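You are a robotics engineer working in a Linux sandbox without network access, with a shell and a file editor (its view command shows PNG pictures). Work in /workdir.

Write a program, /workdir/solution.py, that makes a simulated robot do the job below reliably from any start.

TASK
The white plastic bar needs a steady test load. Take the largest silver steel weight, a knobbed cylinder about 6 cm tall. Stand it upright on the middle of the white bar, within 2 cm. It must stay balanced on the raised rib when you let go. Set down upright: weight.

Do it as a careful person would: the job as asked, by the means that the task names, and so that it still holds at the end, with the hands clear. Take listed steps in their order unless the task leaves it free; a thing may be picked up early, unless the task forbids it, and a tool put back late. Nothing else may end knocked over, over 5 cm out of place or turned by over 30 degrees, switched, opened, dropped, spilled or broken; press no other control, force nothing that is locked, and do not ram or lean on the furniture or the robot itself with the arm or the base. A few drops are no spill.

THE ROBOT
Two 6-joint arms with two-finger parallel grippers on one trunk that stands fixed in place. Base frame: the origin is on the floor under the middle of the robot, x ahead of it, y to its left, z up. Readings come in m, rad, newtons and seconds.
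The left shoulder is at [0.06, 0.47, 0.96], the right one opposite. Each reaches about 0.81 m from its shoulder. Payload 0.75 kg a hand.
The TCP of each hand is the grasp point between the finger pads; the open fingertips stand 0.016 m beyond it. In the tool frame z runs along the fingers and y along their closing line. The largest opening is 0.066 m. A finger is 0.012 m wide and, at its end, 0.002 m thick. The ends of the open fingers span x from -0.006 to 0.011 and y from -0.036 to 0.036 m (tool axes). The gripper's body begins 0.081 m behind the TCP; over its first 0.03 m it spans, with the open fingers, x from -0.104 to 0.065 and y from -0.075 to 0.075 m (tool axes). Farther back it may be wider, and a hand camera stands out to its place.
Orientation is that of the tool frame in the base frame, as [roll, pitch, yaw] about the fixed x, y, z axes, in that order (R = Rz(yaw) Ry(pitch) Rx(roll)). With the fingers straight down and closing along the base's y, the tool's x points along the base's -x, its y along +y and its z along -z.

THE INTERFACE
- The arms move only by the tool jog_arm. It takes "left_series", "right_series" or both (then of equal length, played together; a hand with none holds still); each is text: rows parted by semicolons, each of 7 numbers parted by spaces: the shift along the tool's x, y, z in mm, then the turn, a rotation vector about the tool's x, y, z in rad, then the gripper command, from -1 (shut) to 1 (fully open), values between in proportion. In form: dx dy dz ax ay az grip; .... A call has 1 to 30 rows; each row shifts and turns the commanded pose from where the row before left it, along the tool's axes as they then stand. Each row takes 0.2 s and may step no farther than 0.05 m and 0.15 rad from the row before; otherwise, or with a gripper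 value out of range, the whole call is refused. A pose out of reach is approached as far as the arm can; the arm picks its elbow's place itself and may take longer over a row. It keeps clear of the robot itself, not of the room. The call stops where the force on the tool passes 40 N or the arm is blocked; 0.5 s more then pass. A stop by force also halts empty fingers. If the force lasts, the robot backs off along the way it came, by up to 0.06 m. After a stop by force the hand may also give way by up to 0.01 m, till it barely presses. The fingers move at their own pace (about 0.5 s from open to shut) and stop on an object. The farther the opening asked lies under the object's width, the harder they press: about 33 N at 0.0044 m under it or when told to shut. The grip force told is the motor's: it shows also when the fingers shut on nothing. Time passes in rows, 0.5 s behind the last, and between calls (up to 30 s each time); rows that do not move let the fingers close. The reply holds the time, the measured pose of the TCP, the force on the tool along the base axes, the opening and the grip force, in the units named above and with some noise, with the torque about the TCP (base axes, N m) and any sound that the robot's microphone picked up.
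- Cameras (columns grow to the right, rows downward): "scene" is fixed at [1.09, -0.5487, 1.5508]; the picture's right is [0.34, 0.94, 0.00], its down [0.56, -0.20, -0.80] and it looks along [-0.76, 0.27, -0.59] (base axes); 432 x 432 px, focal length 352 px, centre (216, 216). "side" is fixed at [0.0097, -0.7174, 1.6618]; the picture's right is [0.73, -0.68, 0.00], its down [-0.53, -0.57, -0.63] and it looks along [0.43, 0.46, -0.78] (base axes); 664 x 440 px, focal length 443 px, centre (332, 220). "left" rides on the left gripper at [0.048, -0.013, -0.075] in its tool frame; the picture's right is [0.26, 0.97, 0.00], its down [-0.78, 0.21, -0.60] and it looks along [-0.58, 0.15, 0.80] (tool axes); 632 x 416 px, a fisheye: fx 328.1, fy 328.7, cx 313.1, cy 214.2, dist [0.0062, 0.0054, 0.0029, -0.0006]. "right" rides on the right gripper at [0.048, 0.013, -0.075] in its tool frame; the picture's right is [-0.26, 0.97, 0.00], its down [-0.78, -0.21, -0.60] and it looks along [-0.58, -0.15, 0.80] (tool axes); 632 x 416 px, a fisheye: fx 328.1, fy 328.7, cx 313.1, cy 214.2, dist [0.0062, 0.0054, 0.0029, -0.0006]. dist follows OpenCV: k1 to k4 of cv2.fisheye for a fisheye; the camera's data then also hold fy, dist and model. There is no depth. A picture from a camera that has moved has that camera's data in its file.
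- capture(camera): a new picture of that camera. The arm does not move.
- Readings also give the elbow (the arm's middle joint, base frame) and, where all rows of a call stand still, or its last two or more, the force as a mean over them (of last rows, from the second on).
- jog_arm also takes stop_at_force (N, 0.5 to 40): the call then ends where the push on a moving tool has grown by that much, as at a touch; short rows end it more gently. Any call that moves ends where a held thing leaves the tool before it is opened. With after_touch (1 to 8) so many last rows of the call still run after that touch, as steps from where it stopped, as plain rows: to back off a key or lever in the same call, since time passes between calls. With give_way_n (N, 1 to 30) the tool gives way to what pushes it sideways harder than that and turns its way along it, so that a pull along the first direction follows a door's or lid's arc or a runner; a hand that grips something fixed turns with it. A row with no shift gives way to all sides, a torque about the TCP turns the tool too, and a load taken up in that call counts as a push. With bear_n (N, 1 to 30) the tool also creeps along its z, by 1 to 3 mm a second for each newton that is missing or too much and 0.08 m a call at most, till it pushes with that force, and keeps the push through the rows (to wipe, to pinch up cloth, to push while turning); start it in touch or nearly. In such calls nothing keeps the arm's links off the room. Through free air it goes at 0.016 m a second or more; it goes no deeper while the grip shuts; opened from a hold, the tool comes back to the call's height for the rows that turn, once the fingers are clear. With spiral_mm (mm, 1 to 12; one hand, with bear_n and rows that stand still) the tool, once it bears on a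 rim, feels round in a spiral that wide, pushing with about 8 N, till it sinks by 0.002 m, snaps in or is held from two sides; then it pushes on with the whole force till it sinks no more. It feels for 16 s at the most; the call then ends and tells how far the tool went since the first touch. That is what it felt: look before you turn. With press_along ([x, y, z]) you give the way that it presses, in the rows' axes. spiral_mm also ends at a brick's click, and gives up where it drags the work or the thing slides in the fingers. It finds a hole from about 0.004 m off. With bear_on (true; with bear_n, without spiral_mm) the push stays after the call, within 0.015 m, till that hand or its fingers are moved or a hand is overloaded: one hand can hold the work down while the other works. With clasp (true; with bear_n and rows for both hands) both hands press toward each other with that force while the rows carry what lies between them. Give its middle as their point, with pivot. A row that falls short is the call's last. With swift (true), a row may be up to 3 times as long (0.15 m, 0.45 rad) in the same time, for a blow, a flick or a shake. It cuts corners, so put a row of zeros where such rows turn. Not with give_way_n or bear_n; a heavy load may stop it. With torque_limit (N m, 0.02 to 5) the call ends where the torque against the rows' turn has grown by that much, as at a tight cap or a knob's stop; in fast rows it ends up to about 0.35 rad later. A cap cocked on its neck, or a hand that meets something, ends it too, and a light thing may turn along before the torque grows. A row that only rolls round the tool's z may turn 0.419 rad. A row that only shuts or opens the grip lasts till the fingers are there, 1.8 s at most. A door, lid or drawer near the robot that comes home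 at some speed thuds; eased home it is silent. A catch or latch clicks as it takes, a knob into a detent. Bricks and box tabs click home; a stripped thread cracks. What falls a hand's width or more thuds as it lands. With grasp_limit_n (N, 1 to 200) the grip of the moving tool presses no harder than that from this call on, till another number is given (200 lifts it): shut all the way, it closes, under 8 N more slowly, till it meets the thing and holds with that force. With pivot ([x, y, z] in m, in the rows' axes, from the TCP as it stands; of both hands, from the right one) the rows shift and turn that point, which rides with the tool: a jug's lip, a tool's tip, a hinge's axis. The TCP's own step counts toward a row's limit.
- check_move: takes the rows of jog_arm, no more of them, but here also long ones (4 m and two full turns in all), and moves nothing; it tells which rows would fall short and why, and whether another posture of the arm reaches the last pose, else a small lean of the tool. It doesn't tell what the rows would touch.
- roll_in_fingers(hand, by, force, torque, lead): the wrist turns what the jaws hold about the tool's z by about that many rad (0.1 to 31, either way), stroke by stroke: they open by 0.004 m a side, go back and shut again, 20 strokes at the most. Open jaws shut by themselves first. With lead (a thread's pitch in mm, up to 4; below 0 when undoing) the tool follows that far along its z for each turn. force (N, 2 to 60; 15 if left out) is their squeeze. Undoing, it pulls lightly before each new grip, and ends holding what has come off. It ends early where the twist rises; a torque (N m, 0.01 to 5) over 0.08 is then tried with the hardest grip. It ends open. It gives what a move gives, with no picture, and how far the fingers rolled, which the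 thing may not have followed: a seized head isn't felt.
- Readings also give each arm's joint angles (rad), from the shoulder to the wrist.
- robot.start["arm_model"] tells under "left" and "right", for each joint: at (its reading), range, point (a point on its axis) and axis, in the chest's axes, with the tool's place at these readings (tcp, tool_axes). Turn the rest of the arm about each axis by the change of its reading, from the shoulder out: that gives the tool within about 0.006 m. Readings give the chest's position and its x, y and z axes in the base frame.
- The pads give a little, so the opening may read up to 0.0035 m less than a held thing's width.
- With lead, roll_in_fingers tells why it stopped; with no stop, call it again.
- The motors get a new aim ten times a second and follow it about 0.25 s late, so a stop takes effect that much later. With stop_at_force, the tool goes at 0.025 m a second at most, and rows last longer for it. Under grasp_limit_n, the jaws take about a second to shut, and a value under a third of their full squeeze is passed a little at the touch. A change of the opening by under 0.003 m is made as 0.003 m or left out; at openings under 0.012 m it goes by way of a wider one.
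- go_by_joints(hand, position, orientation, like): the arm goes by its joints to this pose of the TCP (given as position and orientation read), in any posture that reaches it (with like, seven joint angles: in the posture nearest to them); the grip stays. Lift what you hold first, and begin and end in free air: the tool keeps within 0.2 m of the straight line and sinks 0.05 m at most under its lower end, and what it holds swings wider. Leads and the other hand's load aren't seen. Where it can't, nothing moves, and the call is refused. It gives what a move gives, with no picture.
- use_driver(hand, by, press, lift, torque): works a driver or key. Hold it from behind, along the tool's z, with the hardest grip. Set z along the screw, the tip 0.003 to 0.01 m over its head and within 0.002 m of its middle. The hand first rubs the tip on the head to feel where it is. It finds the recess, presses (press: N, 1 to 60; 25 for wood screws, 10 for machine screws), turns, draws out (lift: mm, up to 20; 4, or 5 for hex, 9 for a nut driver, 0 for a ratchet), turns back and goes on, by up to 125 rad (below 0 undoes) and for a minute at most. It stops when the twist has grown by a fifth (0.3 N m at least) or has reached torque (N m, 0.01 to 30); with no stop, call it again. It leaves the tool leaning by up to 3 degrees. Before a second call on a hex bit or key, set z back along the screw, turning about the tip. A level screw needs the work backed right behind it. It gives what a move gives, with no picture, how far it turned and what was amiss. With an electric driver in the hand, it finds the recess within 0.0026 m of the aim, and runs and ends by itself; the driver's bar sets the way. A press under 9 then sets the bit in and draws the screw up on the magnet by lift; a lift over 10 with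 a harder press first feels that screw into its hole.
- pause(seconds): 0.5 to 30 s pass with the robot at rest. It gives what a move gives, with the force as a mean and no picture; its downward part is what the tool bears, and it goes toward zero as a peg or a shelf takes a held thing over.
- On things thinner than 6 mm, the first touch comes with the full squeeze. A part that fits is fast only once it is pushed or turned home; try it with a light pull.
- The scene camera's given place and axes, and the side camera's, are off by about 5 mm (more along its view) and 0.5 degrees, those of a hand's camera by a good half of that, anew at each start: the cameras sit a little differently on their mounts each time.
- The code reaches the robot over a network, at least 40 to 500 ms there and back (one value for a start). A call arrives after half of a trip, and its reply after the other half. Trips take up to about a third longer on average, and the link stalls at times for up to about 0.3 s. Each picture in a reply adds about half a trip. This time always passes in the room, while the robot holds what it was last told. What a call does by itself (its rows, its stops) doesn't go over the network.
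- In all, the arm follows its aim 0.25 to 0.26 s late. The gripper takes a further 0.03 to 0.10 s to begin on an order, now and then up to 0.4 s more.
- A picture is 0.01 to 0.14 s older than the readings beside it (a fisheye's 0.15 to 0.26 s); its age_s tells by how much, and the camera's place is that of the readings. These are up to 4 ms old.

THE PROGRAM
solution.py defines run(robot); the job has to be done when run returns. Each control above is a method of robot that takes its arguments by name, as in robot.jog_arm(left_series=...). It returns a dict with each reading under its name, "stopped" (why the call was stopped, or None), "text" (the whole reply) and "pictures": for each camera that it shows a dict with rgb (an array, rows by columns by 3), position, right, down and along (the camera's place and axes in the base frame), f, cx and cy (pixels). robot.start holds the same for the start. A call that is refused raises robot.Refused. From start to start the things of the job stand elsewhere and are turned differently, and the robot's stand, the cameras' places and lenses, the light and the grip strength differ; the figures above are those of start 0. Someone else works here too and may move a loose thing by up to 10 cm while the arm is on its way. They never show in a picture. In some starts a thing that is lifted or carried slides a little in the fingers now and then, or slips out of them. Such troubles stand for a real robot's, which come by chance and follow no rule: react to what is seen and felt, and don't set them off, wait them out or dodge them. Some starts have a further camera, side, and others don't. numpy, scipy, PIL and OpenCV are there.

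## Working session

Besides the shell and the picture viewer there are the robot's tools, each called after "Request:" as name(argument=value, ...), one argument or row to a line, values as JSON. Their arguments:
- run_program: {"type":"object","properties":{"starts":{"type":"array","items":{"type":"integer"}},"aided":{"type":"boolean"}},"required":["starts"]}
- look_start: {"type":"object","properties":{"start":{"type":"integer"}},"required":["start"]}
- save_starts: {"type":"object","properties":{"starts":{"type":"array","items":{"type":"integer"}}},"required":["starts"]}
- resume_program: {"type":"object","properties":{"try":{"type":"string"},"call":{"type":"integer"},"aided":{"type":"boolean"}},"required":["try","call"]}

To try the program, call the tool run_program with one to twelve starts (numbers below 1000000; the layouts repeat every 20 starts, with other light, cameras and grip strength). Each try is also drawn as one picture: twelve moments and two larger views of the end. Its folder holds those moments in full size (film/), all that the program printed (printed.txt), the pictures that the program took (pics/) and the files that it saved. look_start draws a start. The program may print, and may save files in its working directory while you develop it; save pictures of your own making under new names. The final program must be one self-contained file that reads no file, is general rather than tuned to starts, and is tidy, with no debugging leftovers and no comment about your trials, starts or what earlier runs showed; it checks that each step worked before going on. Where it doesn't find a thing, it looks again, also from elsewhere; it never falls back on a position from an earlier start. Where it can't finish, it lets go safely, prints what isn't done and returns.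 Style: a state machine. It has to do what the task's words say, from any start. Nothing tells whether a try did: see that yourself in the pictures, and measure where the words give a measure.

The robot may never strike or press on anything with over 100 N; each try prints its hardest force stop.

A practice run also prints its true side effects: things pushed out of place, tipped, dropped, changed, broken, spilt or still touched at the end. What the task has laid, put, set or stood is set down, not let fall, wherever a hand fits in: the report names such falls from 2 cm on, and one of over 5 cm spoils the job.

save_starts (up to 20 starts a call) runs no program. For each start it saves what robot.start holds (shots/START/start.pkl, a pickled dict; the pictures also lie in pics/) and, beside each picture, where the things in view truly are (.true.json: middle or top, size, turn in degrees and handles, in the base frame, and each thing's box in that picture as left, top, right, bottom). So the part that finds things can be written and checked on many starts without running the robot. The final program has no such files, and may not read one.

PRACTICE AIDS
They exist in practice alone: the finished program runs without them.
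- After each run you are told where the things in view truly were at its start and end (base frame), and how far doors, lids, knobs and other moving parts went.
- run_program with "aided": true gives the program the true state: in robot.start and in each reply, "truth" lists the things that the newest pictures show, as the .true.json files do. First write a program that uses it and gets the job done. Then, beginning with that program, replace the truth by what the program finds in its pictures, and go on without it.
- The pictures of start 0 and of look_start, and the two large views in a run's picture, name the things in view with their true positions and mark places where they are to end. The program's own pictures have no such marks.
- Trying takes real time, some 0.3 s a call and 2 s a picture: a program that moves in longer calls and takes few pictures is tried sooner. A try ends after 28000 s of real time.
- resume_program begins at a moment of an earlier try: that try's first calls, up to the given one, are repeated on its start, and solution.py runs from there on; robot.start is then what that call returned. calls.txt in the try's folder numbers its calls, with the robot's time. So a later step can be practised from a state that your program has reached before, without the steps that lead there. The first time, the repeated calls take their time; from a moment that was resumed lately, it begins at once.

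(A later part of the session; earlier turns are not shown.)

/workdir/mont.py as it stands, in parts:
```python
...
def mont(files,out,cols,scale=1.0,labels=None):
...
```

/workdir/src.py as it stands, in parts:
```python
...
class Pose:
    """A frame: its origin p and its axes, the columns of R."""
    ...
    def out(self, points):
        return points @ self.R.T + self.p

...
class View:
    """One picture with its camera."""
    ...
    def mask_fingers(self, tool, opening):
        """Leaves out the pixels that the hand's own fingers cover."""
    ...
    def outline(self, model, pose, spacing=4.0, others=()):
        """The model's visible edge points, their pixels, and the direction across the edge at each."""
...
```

Request:
run_program(
  starts=[1,0,18,15],
  aided=true,
)

```text
start 1: the program ran to its end; ended at 55 s after 44 calls; force stops 0; side effects: weight is still touched; picture: runs/006_start1/film.png
truly, at the start (base frame, m): 500 g test weight middle [0.43, -0.12, 0.831], turned -90.0 degrees; white bar middle [0.45, 0.08, 0.818], turned -90.0 degrees; plus jog button middle [0.542, 0.273, 0.856], slid to -0.0 (shut 0.0, open 0.004); stop knob middle [0.593, 0.249, 0.879], slid to 0.0 (shut 0.0, open 0.008); minus jog button middle [0.542, 0.313, 0.856], slid to -0.0 (shut 0.0, open 0.004); meter switch middle [0.563, -0.267, 0.857], turned to 60.0 degrees (shut 0.0, open 60.0); sweep button middle [0.542, 0.357, 0.856], slid to -0.0 (shut 0.0, open 0.004); log button middle [0.537, -0.335, 0.852], slid to -0.0 (shut 0.0, open 0.004); tare button middle [0.575, -0.313, 0.852], slid to -0.0 (shut 0.0, open 0.004); angle dial middle [0.631, 0.307, 0.861], turned to 120.0 degrees (shut -120.0, open 120.0); home button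 middle [0.542, 0.397, 0.856], slid to -0.0 (shut 0.0, open 0.004); turntable middle [0.704, 0.0, 0.909], turned to 90.0 degrees (shut 0.0, open 90.0); clear button middle [0.575, -0.357, 0.852], slid to -0.0 (shut 0.0, open 0.004); speed dial middle [0.589, 0.373, 0.861], turned to 40.0 degrees (shut -40.0, open 40.0); rubber tip middle [0.695, -0.175, 0.937], turned -90.0 degrees; force plate middle [0.722, 0.0, 0.937], slid to -0.0 (shut 0.0, open 0.0)
truly, at the end (base frame, m): 500 g test weight middle [0.446, 0.081, 0.913], turned -66.0 degrees; white bar middle [0.45, 0.08, 0.818], turned -90.0 degrees; plus jog button middle [0.542, 0.273, 0.856], slid to -0.0 (shut 0.0, open 0.004); stop knob middle [0.593, 0.249, 0.879], slid to 0.0 (shut 0.0, open 0.008); minus jog button middle [0.542, 0.313, 0.856], slid to -0.0 (shut 0.0, open 0.004); turntable middle [0.704, 0.0, 0.909], turned to 90.0 degrees (shut 0.0, open 90.0); force plate middle [0.722, 0.0, 0.937], slid to -0.0 (shut 0.0, open 0.0); go button middle [0.542, 0.437, 0.856], slid to -0.0 (shut 0.0, open 0.004); angle dial middle [0.631, 0.307, 0.861], turned to 120.0 degrees (shut -120.0, open 120.0); home button middle [0.542, 0.397, 0.856], slid to -0.0 (shut 0.0, open 0.004); sweep button middle [0.542, 0.357, 0.856], slid to -0.0 (shut 0.0, open 0.004); drive switch middle [0.589, 0.433, 0.861], turned to 60.0 degrees (shut 0.0, open 60.0); speed dial middle [0.589, 0.373, 0.861], turned to 40.0 degrees (shut -40.0, open 40.0); thin bar middle [0.55, 0.585, 0.818], turned -87.0 degrees; rubber tip middle [0.695, -0.175, 0.937], turned -90.0 degrees; touch probe middle [0.695, -0.175, 0.872], turned -90.0 degrees
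truly, parts that move: plus jog button slides from 0 (shut) to 4 (open) mm: -0 at the start, -0 to -0 on the way, -0 at the end; stop knob slides from 0 (shut) to 8 (open) mm: 0 at the start, 0 to 0 on the way, 0 at the end; minus jog button slides from 0 (shut) to 4 (open) mm: -0 at the start, -0 to -0 on the way, -0 at the end; meter switch turns from 0 (shut) to 60 (open) degrees: 60 at the start, 60 to 60 on the way, 60 at the end; sweep button slides from 0 (shut) to 4 (open) mm: -0 at the start, -0 to -0 on the way, -0 at the end; log button slides from 0 (shut) to 4 (open) mm: -0 at the start, -0 to -0 on the way, -0 at the end; tare button slides from 0 (shut) to 4 (open) mm: -0 at the start, -0 to -0 on the way, -0 at the end; angle dial turns from -120 (shut) to 120 (open) degrees: 120 at the start, 120 to 120 on the way, 120 at the end
Not done: the weight does not stand on the rib; failed to get the hand clear.
survey plan(r50/-12) approach recover survey plan(r50/-12) approach grasp carry recover carry recover carry recover carry recover carry recover carry recover carry recover carry recover carry recover carry give_up

start 0: the program ran to its end; ended at 97 s after 75 calls; force stops 0; side effects: weight is still touched; picture: runs/006_start0/film.png
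truly, at the start (base frame, m): 500 g test weight middle [0.53, -0.12, 0.831], turned -90.0 degrees; white bar middle [0.55, 0.08, 0.818], turned -90.0 degrees; plus jog button middle [0.642, 0.273, 0.856], slid to -0.0 (shut 0.0, open 0.004); 200 g test weight middle [0.64, -0.615, 0.831], turned -90.0 degrees; minus jog button middle [0.642, 0.313, 0.856], slid to -0.0 (shut 0.0, open 0.004); 100 g test weight middle [0.64, -0.575, 0.826], turned -90.0 degrees; weight block middle [0.64, -0.569, 0.808], turned -90.0 degrees; stop knob middle [0.693, 0.249, 0.879], slid to 0.0 (shut 0.0, open 0.008); sweep button middle [0.642, 0.357, 0.856], slid to -0.0 (shut 0.0, open 0.004); 50 g test weight middle [0.64, -0.541, 0.822], turned -90.0 degrees; 20 g test weight middle [0.64, -0.513, 0.819], turned -90.0 degrees; home button middle [0.642, 0.397, 0.856], slid to -0.0 (shut 0.0, open 0.004)
truly, at the end (base frame, m): 500 g test weight middle [0.551, 0.077, 0.915], turned -63.0 degrees; white bar middle [0.55, 0.08, 0.818], turned -90.0 degrees; stop knob middle [0.693, 0.249, 0.879], slid to 0.0 (shut 0.0, open 0.008); turntable middle [0.804, 0.0, 0.909], turned to 90.0 degrees (shut 0.0, open 90.0); force plate middle [0.822, 0.0, 0.937], slid to -0.0 (shut 0.0, open 0.0); angle dial middle [0.731, 0.307, 0.861], turned to 120.0 degrees (shut -120.0, open 120.0); speed dial middle [0.689, 0.373, 0.861], turned to 40.0 degrees (shut -40.0, open 40.0); rubber tip middle [0.795, -0.175, 0.937], turned -90.0 degrees; touch probe middle [0.795, -0.175, 0.872], turned -90.0 degrees; probe stand middle [0.795, -0.175, 0.827], turned -90.0 degrees; meter switch middle [0.663, -0.267, 0.857], turned to 60.0 degrees (shut 0.0, open 60.0); drive switch middle [0.689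, 0.433, 0.861], turned to 60.0 degrees (shut 0.0, open 60.0); unit dial middle [0.663, -0.403, 0.857], turned to -40.0 degrees (shut -40.0, open 40.0); log button middle [0.637, -0.335, 0.852], slid to -0.0 (shut 0.0, open 0.004); 20 g test weight middle [0.64, -0.513, 0.819], turned -90.0 degrees; 50 g test weight middle [0.64, -0.541, 0.822], turned -90.0 degrees
truly, parts that move: plus jog button slides from 0 (shut) to 4 (open) mm: -0 at the start, -0 to -0 on the way, -0 at the end; minus jog button slides from 0 (shut) to 4 (open) mm: -0 at the start, -0 to -0 on the way, -0 at the end; stop knob slides from 0 (shut) to 8 (open) mm: 0 at the start, 0 to 0 on the way, 0 at the end; sweep button slides from 0 (shut) to 4 (open) mm: -0 at the start, -0 to -0 on the way, -0 at the end; home button slides from 0 (shut) to 4 (open) mm: -0 at the start, -0 to -0 on the way, -0 at the end; drive switch turns from 0 (shut) to 60 (open) degrees: 60 at the start, 60 to 60 on the way, 60 at the end; speed dial turns from -40 (shut) to 40 (open) degrees: 40 at the start, 40 to 40 on the way, 40 at the end; meter switch turns from 0 (shut) to 60 (open) degrees: 60 at the start, 60 to 60 on the way, 60 at the end
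Not done: the weight does not stand on the rib; failed to carry the weight.
survey plan(r35/0 relay) approach grasp carry set_aside plan(l50/-12) approach grasp carry recover carry recover carry recover carry recover carry recover carry recover carry recover carry recover carry recover give_up

start 18: the program ran to its end; ended at 52 s after 35 calls; force stops 0; side effects: weight is still touched; picture: runs/006_start18/film.png
truly, at the start (base frame, m): 500 g test weight middle [0.43, -0.02, 0.831], turned -90.0 degrees; white bar middle [0.45, 0.18, 0.818], turned -90.0 degrees; plus jog button middle [0.542, 0.373, 0.856], slid to -0.0 (shut 0.0, open 0.004); minus jog button middle [0.542, 0.413, 0.856], slid to -0.0 (shut 0.0, open 0.004); stop knob middle [0.593, 0.349, 0.879], slid to 0.0 (shut 0.0, open 0.008); meter switch middle [0.563, -0.167, 0.857], turned to 60.0 degrees (shut 0.0, open 60.0); sweep button middle [0.542, 0.457, 0.856], slid to -0.0 (shut 0.0, open 0.004); log button middle [0.537, -0.235, 0.852], slid to -0.0 (shut 0.0, open 0.004); tare button middle [0.575, -0.213, 0.852], slid to -0.0 (shut 0.0, open 0.004); speed dial middle [0.589, 0.473, 0.861], turned to 40.0 degrees (shut -40.0, open 40.0); angle dial middle [0.631, 0.407, 0.861], turned to 120.0 degrees (shut -120.0, open 120.0); clear button middle [0.575, -0.257, 0.852], slid to -0.0 (shut 0.0, open 0.004); rubber tip middle [0.695, -0.075, 0.937], turned -90.0 degrees; touch probe middle [0.695, -0.075, 0.872], turned -90.0 degrees; turntable middle [0.704, 0.1, 0.909], turned to 90.0 degrees (shut 0.0, open 90.0); probe stand middle [0.695, -0.075, 0.827], turned -90.0 degrees
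truly, at the end (base frame, m): 500 g test weight middle [0.456, 0.175, 0.909], turned -74.0 degrees; white bar middle [0.45, 0.18, 0.818], turned -90.0 degrees; plus jog button middle [0.542, 0.373, 0.856], slid to -0.0 (shut 0.0, open 0.004); stop knob middle [0.593, 0.349, 0.879], slid to 0.0 (shut 0.0, open 0.008); minus jog button middle [0.542, 0.413, 0.856], slid to -0.0 (shut 0.0, open 0.004); turntable middle [0.704, 0.1, 0.909], turned to 90.0 degrees (shut 0.0, open 90.0); force plate middle [0.722, 0.1, 0.937], slid to -0.0 (shut 0.0, open 0.0); sweep button middle [0.542, 0.457, 0.856], slid to -0.0 (shut 0.0, open 0.004); 100 g test weight middle [0.54, -0.475, 0.826], turned -90.0 degrees; 200 g test weight middle [0.54, -0.515, 0.831], turned -90.0 degrees; 50 g test weight middle [0.54, -0.441, 0.822], turned -90.0 degrees; 20 g test weight middle [0.54, -0.413, 0.819], turned -90.0 degrees; weight block middle [0.54, -0.469, 0.808], turned -90.0 degrees; unit dial middle [0.563, -0.303, 0.857], turned to -40.0 degrees (shut -40.0, open 40.0); rubber tip middle [0.695, -0.075, 0.937], turned -90.0 degrees; touch probe middle [0.695, -0.075, 0.872], turned -90.0 degrees
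truly, parts that move: plus jog button slides from 0 (shut) to 4 (open) mm: -0 at the start, -0 to -0 on the way, -0 at the end; minus jog button slides from 0 (shut) to 4 (open) mm: -0 at the start, -0 to -0 on the way, -0 at the end; stop knob slides from 0 (shut) to 8 (open) mm: 0 at the start, 0 to 0 on the way, 0 at the end; meter switch turns from 0 (shut) to 60 (open) degrees: 60 at the start, 60 to 60 on the way, 60 at the end; sweep button slides from 0 (shut) to 4 (open) mm: -0 at the start, -0 to -0 on the way, -0 at the end; log button slides from 0 (shut) to 4 (open) mm: -0 at the start, -0 to -0 on the way, -0 at the end; tare button slides from 0 (shut) to 4 (open) mm: -0 at the start, -0 to -0 on the way, -0 at the end; speed dial turns from -40 (shut) to 40 (open) degrees: 40 at the start, 40 to 40 on the way, 40 at the end
Not done: the weight does not stand on the rib; failed to carry the weight.
survey plan(l45/-12) approach grasp carry recover carry recover carry recover carry recover carry recover carry recover carry recover carry recover carry recover carry recover give_up

start 15: the program ran to its end; ended at 222 s after 130 calls; force stops 0; side effects: none; picture: runs/006_start15/film.png
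truly, at the start (base frame, m): 500 g test weight middle [0.43, -0.07, 0.831], turned -90.0 degrees; white bar middle [0.45, 0.13, 0.818], turned -90.0 degrees; meter switch middle [0.563, -0.217, 0.857], turned to 60.0 degrees (shut 0.0, open 60.0); log button middle [0.537, -0.285, 0.852], slid to -0.0 (shut 0.0, open 0.004); plus jog button middle [0.542, 0.323, 0.856], slid to -0.0 (shut 0.0, open 0.004); tare button middle [0.575, -0.263, 0.852], slid to -0.0 (shut 0.0, open 0.004); stop knob middle [0.593, 0.299, 0.879], slid to 0.0 (shut 0.0, open 0.008); clear button middle [0.575, -0.307, 0.852], slid to -0.0 (shut 0.0, open 0.004); unit dial middle [0.563, -0.353, 0.857], turned to -40.0 degrees (shut -40.0, open 40.0); rubber tip middle [0.695, -0.125, 0.937], turned -90.0 degrees
truly, at the end (base frame, m): 500 g test weight middle [0.45, 0.129, 0.868], turned -53.0 degrees; white bar middle [0.45, 0.13, 0.818], turned -90.0 degrees; minus jog button middle [0.542, 0.363, 0.856], slid to -0.0 (shut 0.0, open 0.004); 50 g test weight middle [0.54, -0.491, 0.822], turned -90.0 degrees; 100 g test weight middle [0.54, -0.525, 0.826], turned -90.0 degrees; 20 g test weight middle [0.54, -0.463, 0.819], turned -90.0 degrees; plus jog button middle [0.542, 0.323, 0.856], slid to -0.0 (shut 0.0, open 0.004); unit dial middle [0.563, -0.353, 0.857], turned to -40.0 degrees (shut -40.0, open 40.0); 200 g test weight middle [0.54, -0.565, 0.831], turned -90.0 degrees; weight block middle [0.54, -0.519, 0.808], turned -90.0 degrees; log button middle [0.537, -0.285, 0.852], slid to -0.0 (shut 0.0, open 0.004); stop knob middle [0.593, 0.299, 0.879], slid to 0.0 (shut 0.0, open 0.008); clear button middle [0.575, -0.307, 0.852], slid to -0.0 (shut 0.0, open 0.004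); angle dial middle [0.631, 0.357, 0.861], turned to 120.0 degrees (shut -120.0, open 120.0); tare button middle [0.575, -0.263, 0.852], slid to -0.0 (shut 0.0, open 0.004); meter switch middle [0.563, -0.217, 0.857], turned to 60.0 degrees (shut 0.0, open 60.0)
truly, parts that move: meter switch turns from 0 (shut) to 60 (open) degrees: 60 at the start, 60 to 60 on the way, 60 at the end; log button slides from 0 (shut) to 4 (open) mm: -0 at the start, -0 to -0 on the way, -0 at the end; plus jog button slides from 0 (shut) to 4 (open) mm: -0 at the start, -0 to -0 on the way, -0 at the end; tare button slides from 0 (shut) to 4 (open) mm: -0 at the start, -0 to -0 on the way, -0 at the end; stop knob slides from 0 (shut) to 8 (open) mm: 0 at the start, 0 to 0 on the way, 0 at the end; clear button slides from 0 (shut) to 4 (open) mm: -0 at the start, -0 to -0 on the way, -0 at the end; unit dial turns from -40 (shut) to 40 (open) degrees: -40 at the start, -40 to -40 on the way, -40 at the end; turntable turns from 0 (shut) to 90 (open) degrees: 90 at the start, 90 to 90 on the way, 90 at the end
The weight stands on the middle of the rib.
survey plan(l50/-12) approach recover survey plan(r45/-12 relay) approach grasp recover survey plan(r30/0 relay) approach grasp carry set_aside plan(l30/0) approach grasp carry lower release check
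```

```bash
cd /workdir && cut -c1-230 runs/006_start1/out.txt | head -75
```

```text
  pic 0 scene call 1 TRUE w [ 0.43  -0.12   0.831] tilt 0 w-seat [-20.0, -200.0, -37.0] bar [0.45  0.08  0.818] -90.0
  pic 1 side call 2 TRUE w [ 0.43  -0.12   0.831] tilt 0 w-seat [-20.0, -200.0, -37.0] bar [0.45  0.08  0.818] -90.0
    seek Bar [(0.84, [0.456, 0.078, 0.802]), (0.48, [0.555, -0.312, 0.802]), (0.39, [0.551, -0.307, 0.801])]
    seek Bar [(0.79, [0.454, 0.075, 0.802]), (0.18, [0.469, 0.074, 0.801]), (0.17, [0.567, 0.323, 0.801])]
    seek Weight [(0.73, [0.435, -0.124, 0.801]), (0.43, [0.475, 0.127, 0.8]), (0.4, [0.507, 0.145, 0.801])]
    seek Weight [(0.68, [0.432, -0.122, 0.8]), (0.34, [0.467, 0.031, 0.8]), (0.32, [0.203, 0.3, 0.8])]
STATE survey -> State.PLAN 
  move l t 8.2 at [0.362, 0.47, 1.075] miss [2.2, 0.3, -4.7] lead [-2.2, -0.3, 4.7] rot [-0.8, 0.5, -0.1] st 0.438 bend 92 F [12.0, -1.0, 5.0] w 0.066 j [0.01, 1.61, -0.01]
STATE plan -> State.APPROACH right pitch 50 swerve -12 stop None
  grip 0.066 -> 0.066 0.0
  move r t 13.4 at [0.349, -0.172, 0.913] miss [0.8, 2.9, 7.6] lead [-0.7, -3.0, -7.9] rot [1.2, -0.6, 0.0] st 0.279 bend 19 F [-1.0, 4.0, 4.0] w 0.066 j [-1.9, 0.32, 2.19]
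  pic 2 right call 6 TRUE w [ 0.43  -0.12   0.831] tilt 0 w-seat [-20.0, -200.0, -37.0] bar [0.45  0.08  0.818] -90.0
    track Weight reach 0.030 lean 0.03 score 0.66 seen 1.00 shift [1.2, 20.6, 5.9] turn 4.7
  move r t 15.7 at [0.392, -0.124, 0.889] miss [-2.7, -4.0, -4.6] lead [1.9, 1.0, -3.3] rot [-0.7, 0.5, 2.8] st 0.335 bend 17 F [-6.0, -7.0, 5.0] w 0.066 j [-1.99, 0.3, 2.13]
  pic 3 right call 8 TRUE w [ 0.473 -0.182  0.831] tilt 0 w-seat [23.0, -262.0, -37.0] bar [0.45  0.08  0.818] -90.0
    track Weight reach 0.012 lean 0.03 score 0.24 seen 1.00 shift [-2.9, -9.5, 11.8] turn 1.9
    track Weight reach 0.024 lean 0.08 score 0.29 seen 1.00 shift [19.1, 2.3, 8.1] turn 3.6
    track Weight reach 0.047 lean 0.16 score 0.51 seen 1.00 shift [6.8, 2.9, 52.0] turn 1.1
STATE approach -> State.RECOVER 
  grip 0.066 -> 0.066 0.1
  move r t 20.5 at [0.391, -0.126, 0.927] miss [-1.4, -2.6, -16.6] lead [2.8, 3.1, 13.2] rot [-2.2, 1.5, 2.7] st 0.347 bend 16 F [-2.0, -0.0, -8.0] w 0.066 j [-1.39, 0.29, 1.51]
  move r t 21.7 at [0.39, -0.125, 0.944] miss [-0.4, 0.7, 0.4] lead [3.2, 2.4, 12.8] rot [-2.1, 1.6, 2.9] st 0.352 bend 17 F [1.0, -1.0, -8.0] w 0.066 j [-1.21, 0.3, 1.32]
STATE recover -> State.SURVEY 
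  pic 4 scene call 12 TRUE w [ 0.473 -0.182  0.831] tilt 0 w-seat [23.0, -262.0, -37.0] bar [0.45  0.08  0.818] -90.0
  pic 5 side call 13 TRUE w [ 0.473 -0.182  0.831] tilt 0 w-seat [23.0, -262.0, -37.0] bar [0.45  0.08  0.818] -90.0
    seek Bar [(0.83, [0.456, 0.078, 0.802]), (0.49, [0.555, -0.312, 0.802]), (0.39, [0.551, -0.307, 0.801])]
    seek Bar [(0.74, [0.454, 0.074, 0.803]), (0.22, [0.443, 0.075, 0.799]), (0.21, [0.468, 0.074, 0.801])]
    seek Weight [(0.68, [0.477, -0.188, 0.799]), (0.4, [0.474, 0.126, 0.801]), (0.38, [0.712, -0.025, 0.8])]
    seek Weight [(0.29, [0.533, 0.234, 0.8]), (0.29, [0.211, -0.076, 0.798]), (0.29, [0.479, 0.029, 0.8])]
STATE survey -> State.PLAN 
STATE plan -> State.APPROACH right pitch 50 swerve -12 stop None
  grip 0.066 -> 0.066 0.0
  move r t 28.3 at [0.386, -0.221, 0.911] miss [1.7, 5.0, 6.9] lead [0.9, -3.2, 4.0] rot [-1.7, 1.6, 3.0] st 0.277 bend 20 F [10.0, 10.0, -4.0] w 0.066 j [-1.81, 0.35, 2.01]
  pic 6 right call 16 TRUE w [ 0.473 -0.182  0.831] tilt 0 w-seat [23.0, -262.0, -37.0] bar [0.45  0.08  0.818] -90.0
    track Weight reach 0.030 lean 0.03 score 0.64 seen 1.00 shift [-3.5, 28.1, 5.2] turn 0.4
  move r t 30.4 at [0.435, -0.18, 0.903] miss [-2.1, -3.8, 8.4] lead [3.0, 0.5, -4.4] rot [0.5, -0.6, 2.3] st 0.328 bend 18 F [-10.0, -6.0, 3.0] w 0.066 j [-2.02, 0.32, 2.17]
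  pic 7 right call 18 TRUE w [ 0.473 -0.182  0.831] tilt 0 w-seat [23.0, -262.0, -37.0] bar [0.45  0.08  0.818] -90.0
    track Weight reach 0.012 lean 0.03 score 0.65 seen 0.90 shift [0.7, -1.6, -0.1] turn 0.3
  move r t 31.7 at [0.439, -0.179, 0.894] miss [0.2, -1.1, -0.9] lead [2.8, 1.7, -3.5] rot [0.2, 0.5, -0.1] st 0.335 bend 19 F [-8.0, -10.0, 4.0] w 0.066 j [-1.92, 0.34, 2.12]
  pic 8 right call 20 TRUE w [ 0.473 -0.182  0.831] tilt 0 w-seat [23.0, -262.0, -37.0] bar [0.45  0.08  0.818] -90.0
    track Weight reach 0.005 lean 0.03 score 0.67 seen 0.95 shift [0.9, -0.7, -0.2] turn 0.2
  move r t 33.5 at [0.456, -0.167, 0.87] miss [-0.0, 3.7, 0.2] lead [2.8, -2.0, -3.7] rot [-0.3, -0.1, 0.1] st 0.352 bend 21 F [-9.0, -8.0, 6.0] w 0.066 j [-2.02, 0.36, 2.21]
  pic 9 right call 22 TRUE w [ 0.473 -0.182  0.831] tilt 0 w-seat [23.0, -262.0, -37.0] bar [0.45  0.08  0.818] -90.0
    track Weight reach 0.008 lean 0.03 score 0.56 seen 1.00 shift [0.3, 0.1, -0.0] turn 0.2
  move r t 35.0 at [0.467, -0.166, 0.85] miss [-0.4, 0.3, -1.1] lead [3.3, -2.3, -2.6] rot [-0.5, 0.0, 0.2] st 0.360 bend 21 F [-9.0, -8.0, 7.0] w 0.066 j [-2.14, 0.37, 2.33]
  pic 10 right call 24 TRUE w [ 0.473 -0.182  0.831] tilt 0 w-seat [23.0, -262.0, -37.0] bar [0.45  0.08  0.818] -90.0
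    track Weight reach 0.007 lean 0.03 score 0.60 seen 1.00 shift [-0.3, 0.4, 0.5] turn 0.4
  move r t 36.5 at [0.476, -0.162, 0.84] miss [-0.3, -0.3, -0.1] lead [3.6, -2.0, -2.5] rot [-0.6, -0.4, 0.1] st 0.369 bend 21 F [-10.0, -7.0, 6.0] w 0.066 j [-2.18, 0.37, 2.36]
  pic 11 right call 26 TRUE w [ 0.473 -0.182  0.831] tilt 0 w-seat [23.0, -262.0, -37.0] bar [0.45  0.08  0.818] -90.0
    track Weight reach 0.006 lean 0.03 score 0.58 seen 1.00 shift [0.1, -0.2, 0.1] turn 1.4
STATE approach -> State.GRASP 
  grip 0.0 -> 0.0365 32.8
  pic 12 right call 28 TRUE w [ 0.474 -0.182  0.831] tilt 0 w-seat [24.0, -262.0, -37.0] bar [0.45  0.08  0.818] -90.0
    track Weight reach 0.004 lean 0.03 score 0.54 seen 0.84 shift [-0.5, -0.7, -0.0] turn 0.1
    held [0.6, -0.3, -0.9] axis [-0.753, -0.009, -0.658]
STATE grasp -> State.CARRY 
  move r t 40.4 at [0.472, -0.167, 0.871] miss [-4.9, -5.1, -27.4] lead [7.6, 3.0, 24.8] rot [-3.2, 3.2, -0.2] st 0.372 bend 18 F [0.0, 1.0, -14.0] w 0.0365 j [-1.73, 0.31, 1.89]
  move r t 41.6 at [0.473, -0.167, 0.898] miss [1.5, 0.0, -0.7] lead [6.1, 3.0, 25.5] rot [-3.2, 3.2, -0.2] st 0.377 bend 18 F [0.0, 2.0, -14.0] w 0.0365 j [-1.47, 0.31, 1.61]
  pic 13 right call 31 TRUE w [ 0.469 -0.183  0.891] tilt 2 w-seat [19.0, -263.0, 23.0] bar [0.45  0.08  0.818] -90.0
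    track Weight reach 0.004 lean 0.03 score 0.67 seen 0.83 shift [-0.4, 0.3, -0.7] turn 0.4
    held [1.1, -0.0, -0.5] axis [-0.756, -0.013, -0.655]
  move r t 46.0 at [0.467, -0.022, 0.918] miss [3.5, -1.4, 19.4] lead [2.6, 4.4, 6.1] rot [-1.2, 0.6, -0.4] st 0.465 bend 20 F [-8.0, -15.0, -1.0] w 0.0365 j [-1.01, 0.35, 1.12]
  pic 14 right call 33 TRUE w [ 0.467 -0.037  0.912] tilt 2 w-seat [17.0, -117.0, 44.0] bar [0.45  0.08  0.818] -90.0
    track Weight reach 0.004 lean 0.03 score 0.70 seen 0.84 shift [0.1, 0.2, 0.1] turn 0.2
    held [1.0, 0.0, -0.5] axis [-0.755, -0.015, -0.656]
    track Bar reach 0.030 lean 0.03 score 0.64 seen 0.28 shift [-15.0, 11.4, -3.3] turn 2.3
    rel [-116.1, -19.2, 42.2] tilt 2.3 trim [4.4, 3.5, 0.1]
  move r t 49.9 at [0.444, 0.093, 0.915] miss [1.8, 1.2, -2.2] lead [0.8, 3.2, 8.3] rot [1.1, -0.3, -0.5] st 0.541 bend 28 F [-12.0, -23.0, -4.0] w 0.0365 j [-0.64, 0.49, 0.71]
  pic 15 right call 35 TRUE w [0.446 0.08  0.912] tilt 2 w-seat [-4.0, 0.0, 44.0] bar [0.45  0.08  0.818] -90.0
    track Weight reach 0.004 lean 0.03 score 0.67 seen 0.84 shift [-0.0, -0.4, -0.1] turn 0.1
    held [1.2, -0.2, -0.7] axis [-0.756, -0.014, -0.655]
    track Bar reach 0.019 lean 0.03 score 0.79 seen 0.17 shift [2.7, -1.8, -0.9] turn 0.3
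STATE carry -> State.RECOVER 
STATE recover -> State.CARRY 
  pic 16 right call 36 TRUE w [0.446 0.08  0.913] tilt 2 w-seat [-4.0, 0.0, 45.0] bar [0.45  0.08  0.818] -90.0
```

```bash
cd /workdir && cat > lg.py <<'E'
import sys,re
# compact view of a practice log: lg.py run first last
L=open(f'runs/{sys.argv[1]}/out.txt').read().split('\n'); out=[]; cur=''
for l in L:
    l=l.replace('.0,',',').replace('.0]',']').replace(', ',',')
    s=l.strip()
    if s.startswith('move'):
        m=re.match(r'move (\w) t (\S+) at (\S+) miss (\S+) lead (\S+) rot (\S+) st (\S+) bend (\S+) F (\S+) w (\S+)',s)
        r=lambda x:'['+','.join('%.0f'%float(v) for v in x[1:-1].split(','))+']'
        out.append(f"{m[1]} {m[3]} miss{r(m[4])} lead{r(m[5])} rot{r(m[6])} F{m[9]}")
    elif s.startswith('pic'):
        m=re.match(r'pic (\d+) (\w+) call (\d+)(?: TRUE w .* tilt (\S+) w-seat (\S+) bar)?',s)
        t=f" | p{m[1]}c{m[3]}"+('' if m[2] in('left','right') else m[2])+(f" T{m[5]}{m[4]}°" if m[4] else '')
        if out and '|' not in out[-1] and not out[-1].startswith('STATE'): out[-1]+=t
        else: out.append(t)
    elif s.startswith('track'):
        m=re.match(r'track (\w)\w+ reach (\S+) lean \S+ score (\S+) seen (\S+) shift (\S+)',s)
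        out[-1]+=f" {m[1]}{m[3][1:]}"+(f"/{m[4][1:]}" if m[1]=='B' else '')+f"~{max(abs(float(v)) for v in m[5][1:-1].split(',')):.0f}"
    elif s.startswith('held'): 
        m=re.match(r'held (\S+)',s); out[-1]+=' h'+'['+','.join('%.0f'%float(v) for v in m[1][1:-1].split(','))+']'
    elif s.startswith('rel'): m=re.match(r'rel (\S+) tilt (\S+)',s); out[-1]+=f" rel{m[1]}{m[2]}°"
    elif s.startswith('seek'): out.append('  '+s[:s.find('])',s.find('])')+2)+2])
    else: out.append(s)
a=int(sys.argv[2]) if len(sys.argv)>2 else 0; b=int(sys.argv[3]) if len(sys.argv)>3 else 999
for i,l in enumerate(out):
    if a<=i<b or (a<0 and i>=len(out)+a): print(i,l)
E
python3 lg.py 006_start15
```

```text
0  | p0c1scene T[-20,-200,-37]0°
1  | p1c2side T[-20,-200,-37]0°
2   seek Bar [(0.82,[0.447,0.125,0.807]),(0.23,[0.46,0.127,0.801])
3   seek Bar [(0.78,[0.455,0.124,0.799]),(0.22,[0.468,0.117,0.799])
4   seek Weight [(0.67,[0.426,-0.074,0.801]),(0.38,[0.467,0.058,0.802])
5   seek Weight [(0.68,[0.434,-0.076,0.799]),(0.37,[0.473,0.167,0.8])
6 STATE survey -> State.PLAN
7 r [0.364,-0.471,1.075] miss[4,-1,-5] lead[-4,1,5] rot[1,1,-0] F[14,1,4]
8 STATE plan -> State.APPROACH left pitch 50 swerve -12 stop None
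9 grip 0.066 -> 0.066 0.1
10 l [0.392,0.018,1.007] miss[-1,0,7] lead[1,-0,-7] rot[-0,-0,-0] F[2,-2,7]
11 l [0.395,0.014,0.906] miss[3,-3,1] lead[-2,3,-8] rot[-1,-0,0] F[3,-1,5] | p2c7 T[-20,-200,-37]0° W.71~10
12 l [0.411,-0.021,0.888] miss[-3,5,-7] lead[1,-2,-1] rot[0,0,0] F[-11,12,4] | p3c9 T[42,-261,-37]0° W.21~15 W.31~25 W.43~37
13 STATE approach -> State.RECOVER
14 grip 0.066 -> 0.066 0.1
15 l [0.41,-0.02,0.92] miss[-1,2,-24] lead[1,-3,22] rot[2,2,1] F[-0,2,-8]
16 l [0.411,-0.021,0.944] miss[0,-0,0] lead[1,-3,22] rot[2,2,1] F[-1,1,-9]
17 STATE recover -> State.SURVEY
18  | p4c13scene T[42,-261,-37]0°
19  | p5c14side T[42,-261,-37]0°
20   seek Bar [(0.47,[0.448,0.126,0.805]),(0.22,[0.441,0.133,0.8])
21   seek Bar [(0.8,[0.455,0.124,0.799]),(0.41,[0.559,-0.241,0.799])
22   seek Weight [(0.39,[0.453,0.068,0.799]),(0.32,[0.477,-0.104,0.799])
23   seek Weight [(0.69,[0.496,-0.136,0.8]),(0.38,[0.226,-0.059,0.801])
24 STATE survey -> State.PLAN
25  | p6c15scene T[42,-261,-37]0°
26  | p7c16side T[42,-261,-37]0°
27 l [0.413,-0.024,1.003] miss[2,-3,-1] lead[-1,0,23] rot[2,2,0] F[-2,2,-9]
28 l [0.364,0.471,1.099] miss[4,1,19] lead[-5,-0,4] rot[-1,1,0] F[14,-1,7]
29 STATE plan -> State.APPROACH right pitch 45 swerve -12 stop [0.454 0.005 0.8  ]
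30 grip 0.066 -> 0.066 0.0
31 r [0.407,-0.178,1.011] miss[1,1,11] lead[-2,0,-7] rot[1,-0,-0] F[1,-1,8]
32 r [0.406,-0.178,0.908] miss[0,1,2] lead[-2,-0,-9] rot[1,-0,-0] F[0,1,5] | p8c22 T[42,-261,-37]0° W.51~13 W.43~15 W.53~13
33 r [0.393,-0.162,0.899] miss[-3,-2,-6] lead[1,1,-3] rot[0,0,3] F[-7,-9,4] | p9c24 T[42,-261,-37]0° W.52~3
34 r [0.45,-0.127,0.893] miss[-2,3,2] lead[3,-1,-5] rot[-0,0,0] F[-7,-9,4] | p10c26 T[42,-261,-37]0° W.59~7
35 r [0.456,-0.133,0.892] miss[1,2,1] lead[2,-4,-7] rot[0,0,-0] F[-5,-6,4] | p11c28 T[42,-261,-37]0° W.57~1
36 r [0.471,-0.131,0.863] miss[-0,-3,-3] lead[2,-1,-4] rot[-0,0,-0] F[-8,-9,5] | p12c30 T[42,-261,-37]0° W.53~1
37 r [0.481,-0.122,0.848] miss[-0,2,-0] lead[3,-3,-4] rot[-1,1,-0] F[-9,-8,6] | p13c32 T[42,-261,-37]0° W.51~1 W.52~1 W.52~1
38 r [0.492,-0.122,0.836] miss[0,-2,-1] lead[2,-1,-3] rot[-1,1,-0] F[-9,-8,6] | p14c34 T[42,-261,-37]0° W.50~1 W.50~1 W.50~1
39 STATE approach -> State.GRASP
40 grip 0.0 -> 0.0374 26.4 | p15c36 T[42,-259,-37]0° W.42~2 W.42~7 W.38~1
41 grip 0.066 -> 0.0655 0.3
42 STATE grasp -> State.RECOVER
43 grip 0.066 -> 0.0655 0.1
44 r [0.49,-0.125,0.924] miss[-2,-4,-20] lead[4,3,17] rot[-2,2,-0] F[0,1,-9]
45 r [0.491,-0.125,0.943] miss[1,0,-1] lead[3,3,19] rot[-2,2,-0] F[1,0,-10]
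46 STATE recover -> State.SURVEY
47  | p16c41scene T[42,-259,-37]0°
48  | p17c42side T[42,-259,-37]0°
49   seek Bar [(0.78,[0.447,0.125,0.807]),(0.26,[0.461,0.126,0.8])
50   seek Bar [(0.76,[0.455,0.124,0.799]),(0.19,[0.471,0.128,0.802])
51   seek Weight [(0.41,[0.383,-0.019,0.8]),(0.38,[0.472,0.054,0.8])
52   seek Weight [(0.71,[0.496,-0.134,0.8]),(0.36,[0.473,0.167,0.801])
53 STATE survey -> State.PLAN
54  | p18c43scene T[42,-259,-37]0°
55  | p19c44side T[42,-259,-37]0°
56 STATE plan -> State.APPROACH right pitch 30 swerve 0 stop [0.355 0.009 0.803]
57 grip 0.066 -> 0.0655 0.0
58 r [0.42,-0.191,0.913] miss[3,4,7] lead[-1,-2,8] rot[-0,-0,2] F[11,10,-4] | p20c47 T[42,-259,-37]0° W.55~20
59 r [0.406,-0.182,0.904] miss[1,-2,1] lead[-2,-0,7] rot[0,-0,2] F[10,9,-3] | p21c49 T[42,-259,-37]0° W.54~3
60 r [0.448,-0.14,0.9] miss[-4,-1,13] lead[2,1,-6] rot[1,-1,1] F[-9,-8,2] | p22c51 T[42,-259,-37]0° W.58~6
61 r [0.458,-0.141,0.887] miss[0,2,-1] lead[1,-1,-6] rot[-0,-0,-0] F[-11,-9,0] | p23c53 T[42,-259,-37]0° W.57~1
62 r [0.471,-0.133,0.863] miss[-1,1,-0] lead[2,-2,-5] rot[0,0,-0] F[-12,-8,4] | p24c55 T[42,-259,-37]0° W.57~1
63 r [0.481,-0.126,0.844] miss[-1,1,-2] lead[3,-2,-3] rot[-0,1,-0] F[-10,-9,4] | p25c57 T[42,-259,-37]0° W.52~1
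64 r [0.49,-0.122,0.833] miss[1,-0,0] lead[2,-2,-3] rot[-0,0,-0] F[-12,-9,4] | p26c59 T[42,-259,-37]0° W.54~1
65 STATE approach -> State.GRASP
66 grip 0.0 -> 0.0374 26.1 | p27c61 T[41,-257,-37]0° W.43~3 W.43~3 W.43~3 h[2,2,-0]
67 STATE grasp -> State.CARRY
68 r [0.485,-0.128,0.86] miss[-7,-6,-33] lead[7,4,29] rot[-3,3,-0] F[2,2,-16]
69 r [0.485,-0.128,0.892] miss[0,0,-1] lead[7,4,30] rot[-3,3,-0] F[2,2,-16] | p28c64 T[33,-261,21]2° W.51~1 W.51~1 W.51~1 h[1,2,-1]
70 r [0.431,-0.064,0.898] miss[5,-1,6] lead[2,5,24] rot[-2,2,-0] F[-0,-1,-11] | p29c66 T[-21,-198,28]1° W.64~0 h[1,2,-1]
71 r [0.359,0.011,0.919] miss[1,1,21] lead[1,4,3] rot[0,-1,-1] F[-9,-16,-6] | p30c68 T[-93,-123,49]1° W.67~1 h[2,3,-1]
72 STATE carry -> State.SET_ASIDE
73 r [0.36,0.014,0.909] miss[1,3,5] lead[0,1,-2] rot[1,-1,-0] F[2,1,2]
74 r [0.359,0.013,0.895] miss[-1,-1,0] lead[1,2,-3] rot[1,-1,-1] F[1,2,1]
75 r [0.36,0.014,0.88] miss[1,1,0] lead[0,0,-3] rot[1,-1,-0] F[-0,1,2]
76 r [0.36,0.014,0.864] miss[0,-1,-1] lead[-0,1,-2] rot[1,-1,-0] F[0,0,1]
77 r [0.36,0.014,0.849] miss[-0,1,0] lead[0,0,-2] rot[1,-1,-0] F[1,1,2]
78 r [0.36,0.015,0.841] miss[-0,0,-1] lead[0,-0,-2] rot[1,-2,-0] F[1,1,2]
79 r [0.36,0.014,0.836] miss[-0,-1,-0] lead[1,0,-1] rot[0,-1,-1] F[-3,-4,2]
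80 r [0.36,0.015,0.833] miss[1,1,1] lead[-0,-0,-2] rot[1,-1,-0] F[-1,0,3]
81 r [0.361,0.016,0.833] miss[0,1,4] lead[-0,-2,-6] rot[1,-2,-0] F[2,3,5]
82 r [0.361,0.017,0.833] miss[0,1,4] lead[-1,-2,-10] rot[1,-2,-0] F[-5,-9,8]
83 grip 0.066 -> 0.066 0.1
84 r [0.329,-0.036,0.874] miss[0,-3,-17] lead[-1,0,9] rot[-0,-1,-0] F[9,14,-7] | p31c81 T[-89,-117,-37]0° W.66~5
85 STATE set_aside -> State.PLAN
86 r [0.326,-0.038,0.936] miss[-2,-2,-3] lead[1,2,12] rot[-2,1,-0] F[1,2,-9]
87 r [0.363,-0.469,1.082] miss[3,1,2] lead[-2,1,9] rot[-1,7,3] F[2,2,-8]
88 STATE plan -> State.APPROACH left pitch 30 swerve 0 stop None
89 grip 0.066 -> 0.066 0.0
90 l [0.299,0.103,1.006] miss[2,-0,6] lead[-2,-1,-5] rot[-0,-0,1] F[3,-0,7]
91 l [0.297,0.099,0.906] miss[-1,-5,3] lead[-2,3,-8] rot[-0,-0,1] F[3,-2,7] | p32c87 T[-89,-117,-37]0° W.75~11
92 l [0.332,0.053,0.89] miss[-4,4,-6] lead[3,-1,-2] rot[1,1,0] F[-10,12,0] | p33c89 T[-89,-117,-37]0° W.72~1
93 l [0.335,0.048,0.896] miss[-0,1,-1] lead[3,-2,-2] rot[0,0,-0] F[-9,12,1] | p34c91 T[-89,-117,-37]0° W.76~0
94 l [0.346,0.033,0.873] miss[1,1,1] lead[2,-3,-3] rot[0,0,-0] F[-9,12,2] | p35c93 T[-89,-117,-37]0° W.68~0
95 l [0.351,0.022,0.852] miss[-0,0,-2] lead[2,-4,-1] rot[0,-0,-0] F[-8,14,4] | p36c95 T[-89,-117,-37]0° W.63~0
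96 l [0.357,0.013,0.844] miss[0,-0,2] lead[2,-3,-3] rot[0,-0,0] F[-8,13,4] | p37c97 T[-89,-117,-37]0° W.63~0
97 STATE approach -> State.GRASP
98 grip 0.0 -> 0.0372 26.2 | p38c99 T[-89,-118,-37]0° W.63~1 h[2,-1,2]
99 STATE grasp -> State.CARRY
100 l [0.355,0.016,0.87] miss[-3,5,-34] lead[4,-7,30] rot[3,2,-0] F[-0,0,-15]
101 l [0.356,0.015,0.903] miss[1,-2,-1] lead[3,-5,31] rot[3,2,-0] F[-1,1,-16] | p39c102 T[-91,-115,22]3° W.66~1 h[2,-2,1]
102 l [0.389,0.045,0.908] miss[2,-4,5] lead[1,-1,26] rot[2,1,-0] F[13,-18,-8] | p40c104 T[-59,-85,27]2° W.70~0 h[2,-1,1] B.83/.62~9 rel[-84.9,58,27]1.3°
103 l [0.444,0.13,0.912] miss[-1,-1,4] lead[2,0,22] rot[2,2,-0] F[15,-14,-10] | p41c106 T[-3,0,31]2° W.71~0 h[2,-1,1] B.70/.61~3 rel[-0.1,2.8,31.2]1.2°
104 STATE carry -> State.LOWER
105  | p42c107 T[-3,0,31]2° W.71~0 h[2,-1,1] B.74/.61~0 rel[0.4,2.9,31.2]1.1°
106 l [0.448,0.13,0.912] miss[1,1,12] lead[1,-0,10] rot[0,1,-0] F[5,-6,-3] | p43c109 T[0,0,31]1° W.71~0 h[2,-1,1] B.64/.56~0 rel[0.5,-0.4,31.2]0.4°
107 l [0.448,0.13,0.908] miss[0,0,9] lead[1,-1,2] rot[-0,0,-0] F[3,-3,2] | p44c111 T[0,0,28]0° W.69~0 h[2,-1,1] B.74/.57~0 rel[0.1,-0.8,28]0.9°
108 l [0.448,0.13,0.899] miss[1,-0,2] lead[-1,-0,-0] rot[-0,0,-0] F[2,-2,2] | p45c113 T[1,-1,18]1° W.69~0 h[2,-1,1] B.60/.61~0 B.60/.61~0 B.60/.61~0 rel[-0.5,-1.3,18.2]1.1°
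109 l [0.448,0.13,0.892] miss[1,0,1] lead[-1,-0,-1] rot[-0,0,0] F[3,-1,3] | p46c115 T[0,0,11]1° W.66~0 h[2,-1,1] B.66/.66~0 rel[-0.1,-0.7,11.7]1.0°
110 l [0.447,0.131,0.888] miss[-0,1,0] lead[-1,-1,-1] rot[0,0,-0] F[3,-2,2] | p47c117 T[-1,1,7]1° W.66~0 h[2,-1,1] B.63/.71~0 rel[0.3,0.1,7.3]0.8°
111 l [0.447,0.131,0.884] miss[0,0,-1] lead[-1,-1,0] rot[0,0,-0] F[1,-1,1] | p48c119 T[-1,1,3]1° W.67~0 h[2,-1,1] B.60/.71~0 B.60/.71~0 B.60/.71~0 rel[0.5,0.1,3.2]0.9°
112 l [0.446,0.131,0.881] miss[-1,0,-1] lead[-0,-2,1] rot[0,0,-0] F[0,1,1] | p49c121 T[-1,0,0]0° W.67~0 h[2,-1,1] B.54/.70~1 B.54/.70~0 B.54/.70~0 rel[-1.1,0.5,0]0.6°
113 l [0.447,0.13,0.881] miss[1,-1,4] lead[-1,-0,-3] rot[0,-0,-0] F[0,-0,4]
114 STATE lower -> State.RELEASE
115 grip 0.0422 -> 0.0424 0.0 | p50c124 T[0,-1,0]0° W.66~0 B.52/.69~1 B.52/.69~1 B.52/.69~1 rel[-1.2,-0.4,-0]0.3°
116 grip 0.066 -> 0.066 0.1
117 l [0.402,0.167,0.93] miss[-0,-2,-11] lead[-1,2,8] rot[0,0,-0] F[12,-10,-4]
118 STATE release -> State.CHECK
119  | p51c128 T[0,-1,0]0° W.69~1 B.81/.99~1 rel[-1.4,-1,-0.3]0.1°
120 l [0.401,0.17,0.988] miss[-1,2,-5] lead[0,-1,14] rot[1,1,-0] F[-1,0,-10]
121 l [0.361,0.47,1.084] miss[1,-0,4] lead[-0,-0,9] rot[-0,1,0] F[-0,-2,-10]
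122 STATE check -> State.DONE
```

```bash
cd /workdir && cat > sh.py <<'E'
from src import *; from dev import *
import sys
def load(run,n):
    P=pickle.load(open(f'runs/{run}/log.pkl','rb'))[n]; v=View(P['pic'])
    if 'camera' in P: v.camera=Pose(*P['camera']); v.mask_fingers(Pose(*P['tool']),P['opening'])
    return P,v
if __name__=='__main__':
    ims=[];lab=[]
    for a in sys.argv[1:]:
        run,ns=a.split(':')
        for n in ns.split(','):
            P,v=load(run,int(n)); im=(255*(v.rgb[...,::-1]/255)**.75).astype(np.uint8).copy(); best={}
            for name,g,r,l,p,s in P['calls']:
                if s>=best.get(name,(0,))[0]: best[name]=(s,Pose(*p))
            for name,(s,p) in best.items():
                for q in v.outline(globals()[name],p,7)[1]: cv2.circle(im,tuple(np.round(q*16).astype(int)),12,(0,0,255),-1,cv2.LINE_AA,4)
            ims.append(im[::-1,::-1].copy() if 'camera' in P else im); lab.append(f'{run} {n} '+' '.join('%s %.2f'%(k[0],x[0]) for k,x in best.items()))
    mont(ims,'v/sh.png',min(3,len(ims)) if len(ims)!=4 else 2,1,lab)
E
python3 sh.py 006_start15:15,27,3 006_start1:3
```

```text
(no output)
```

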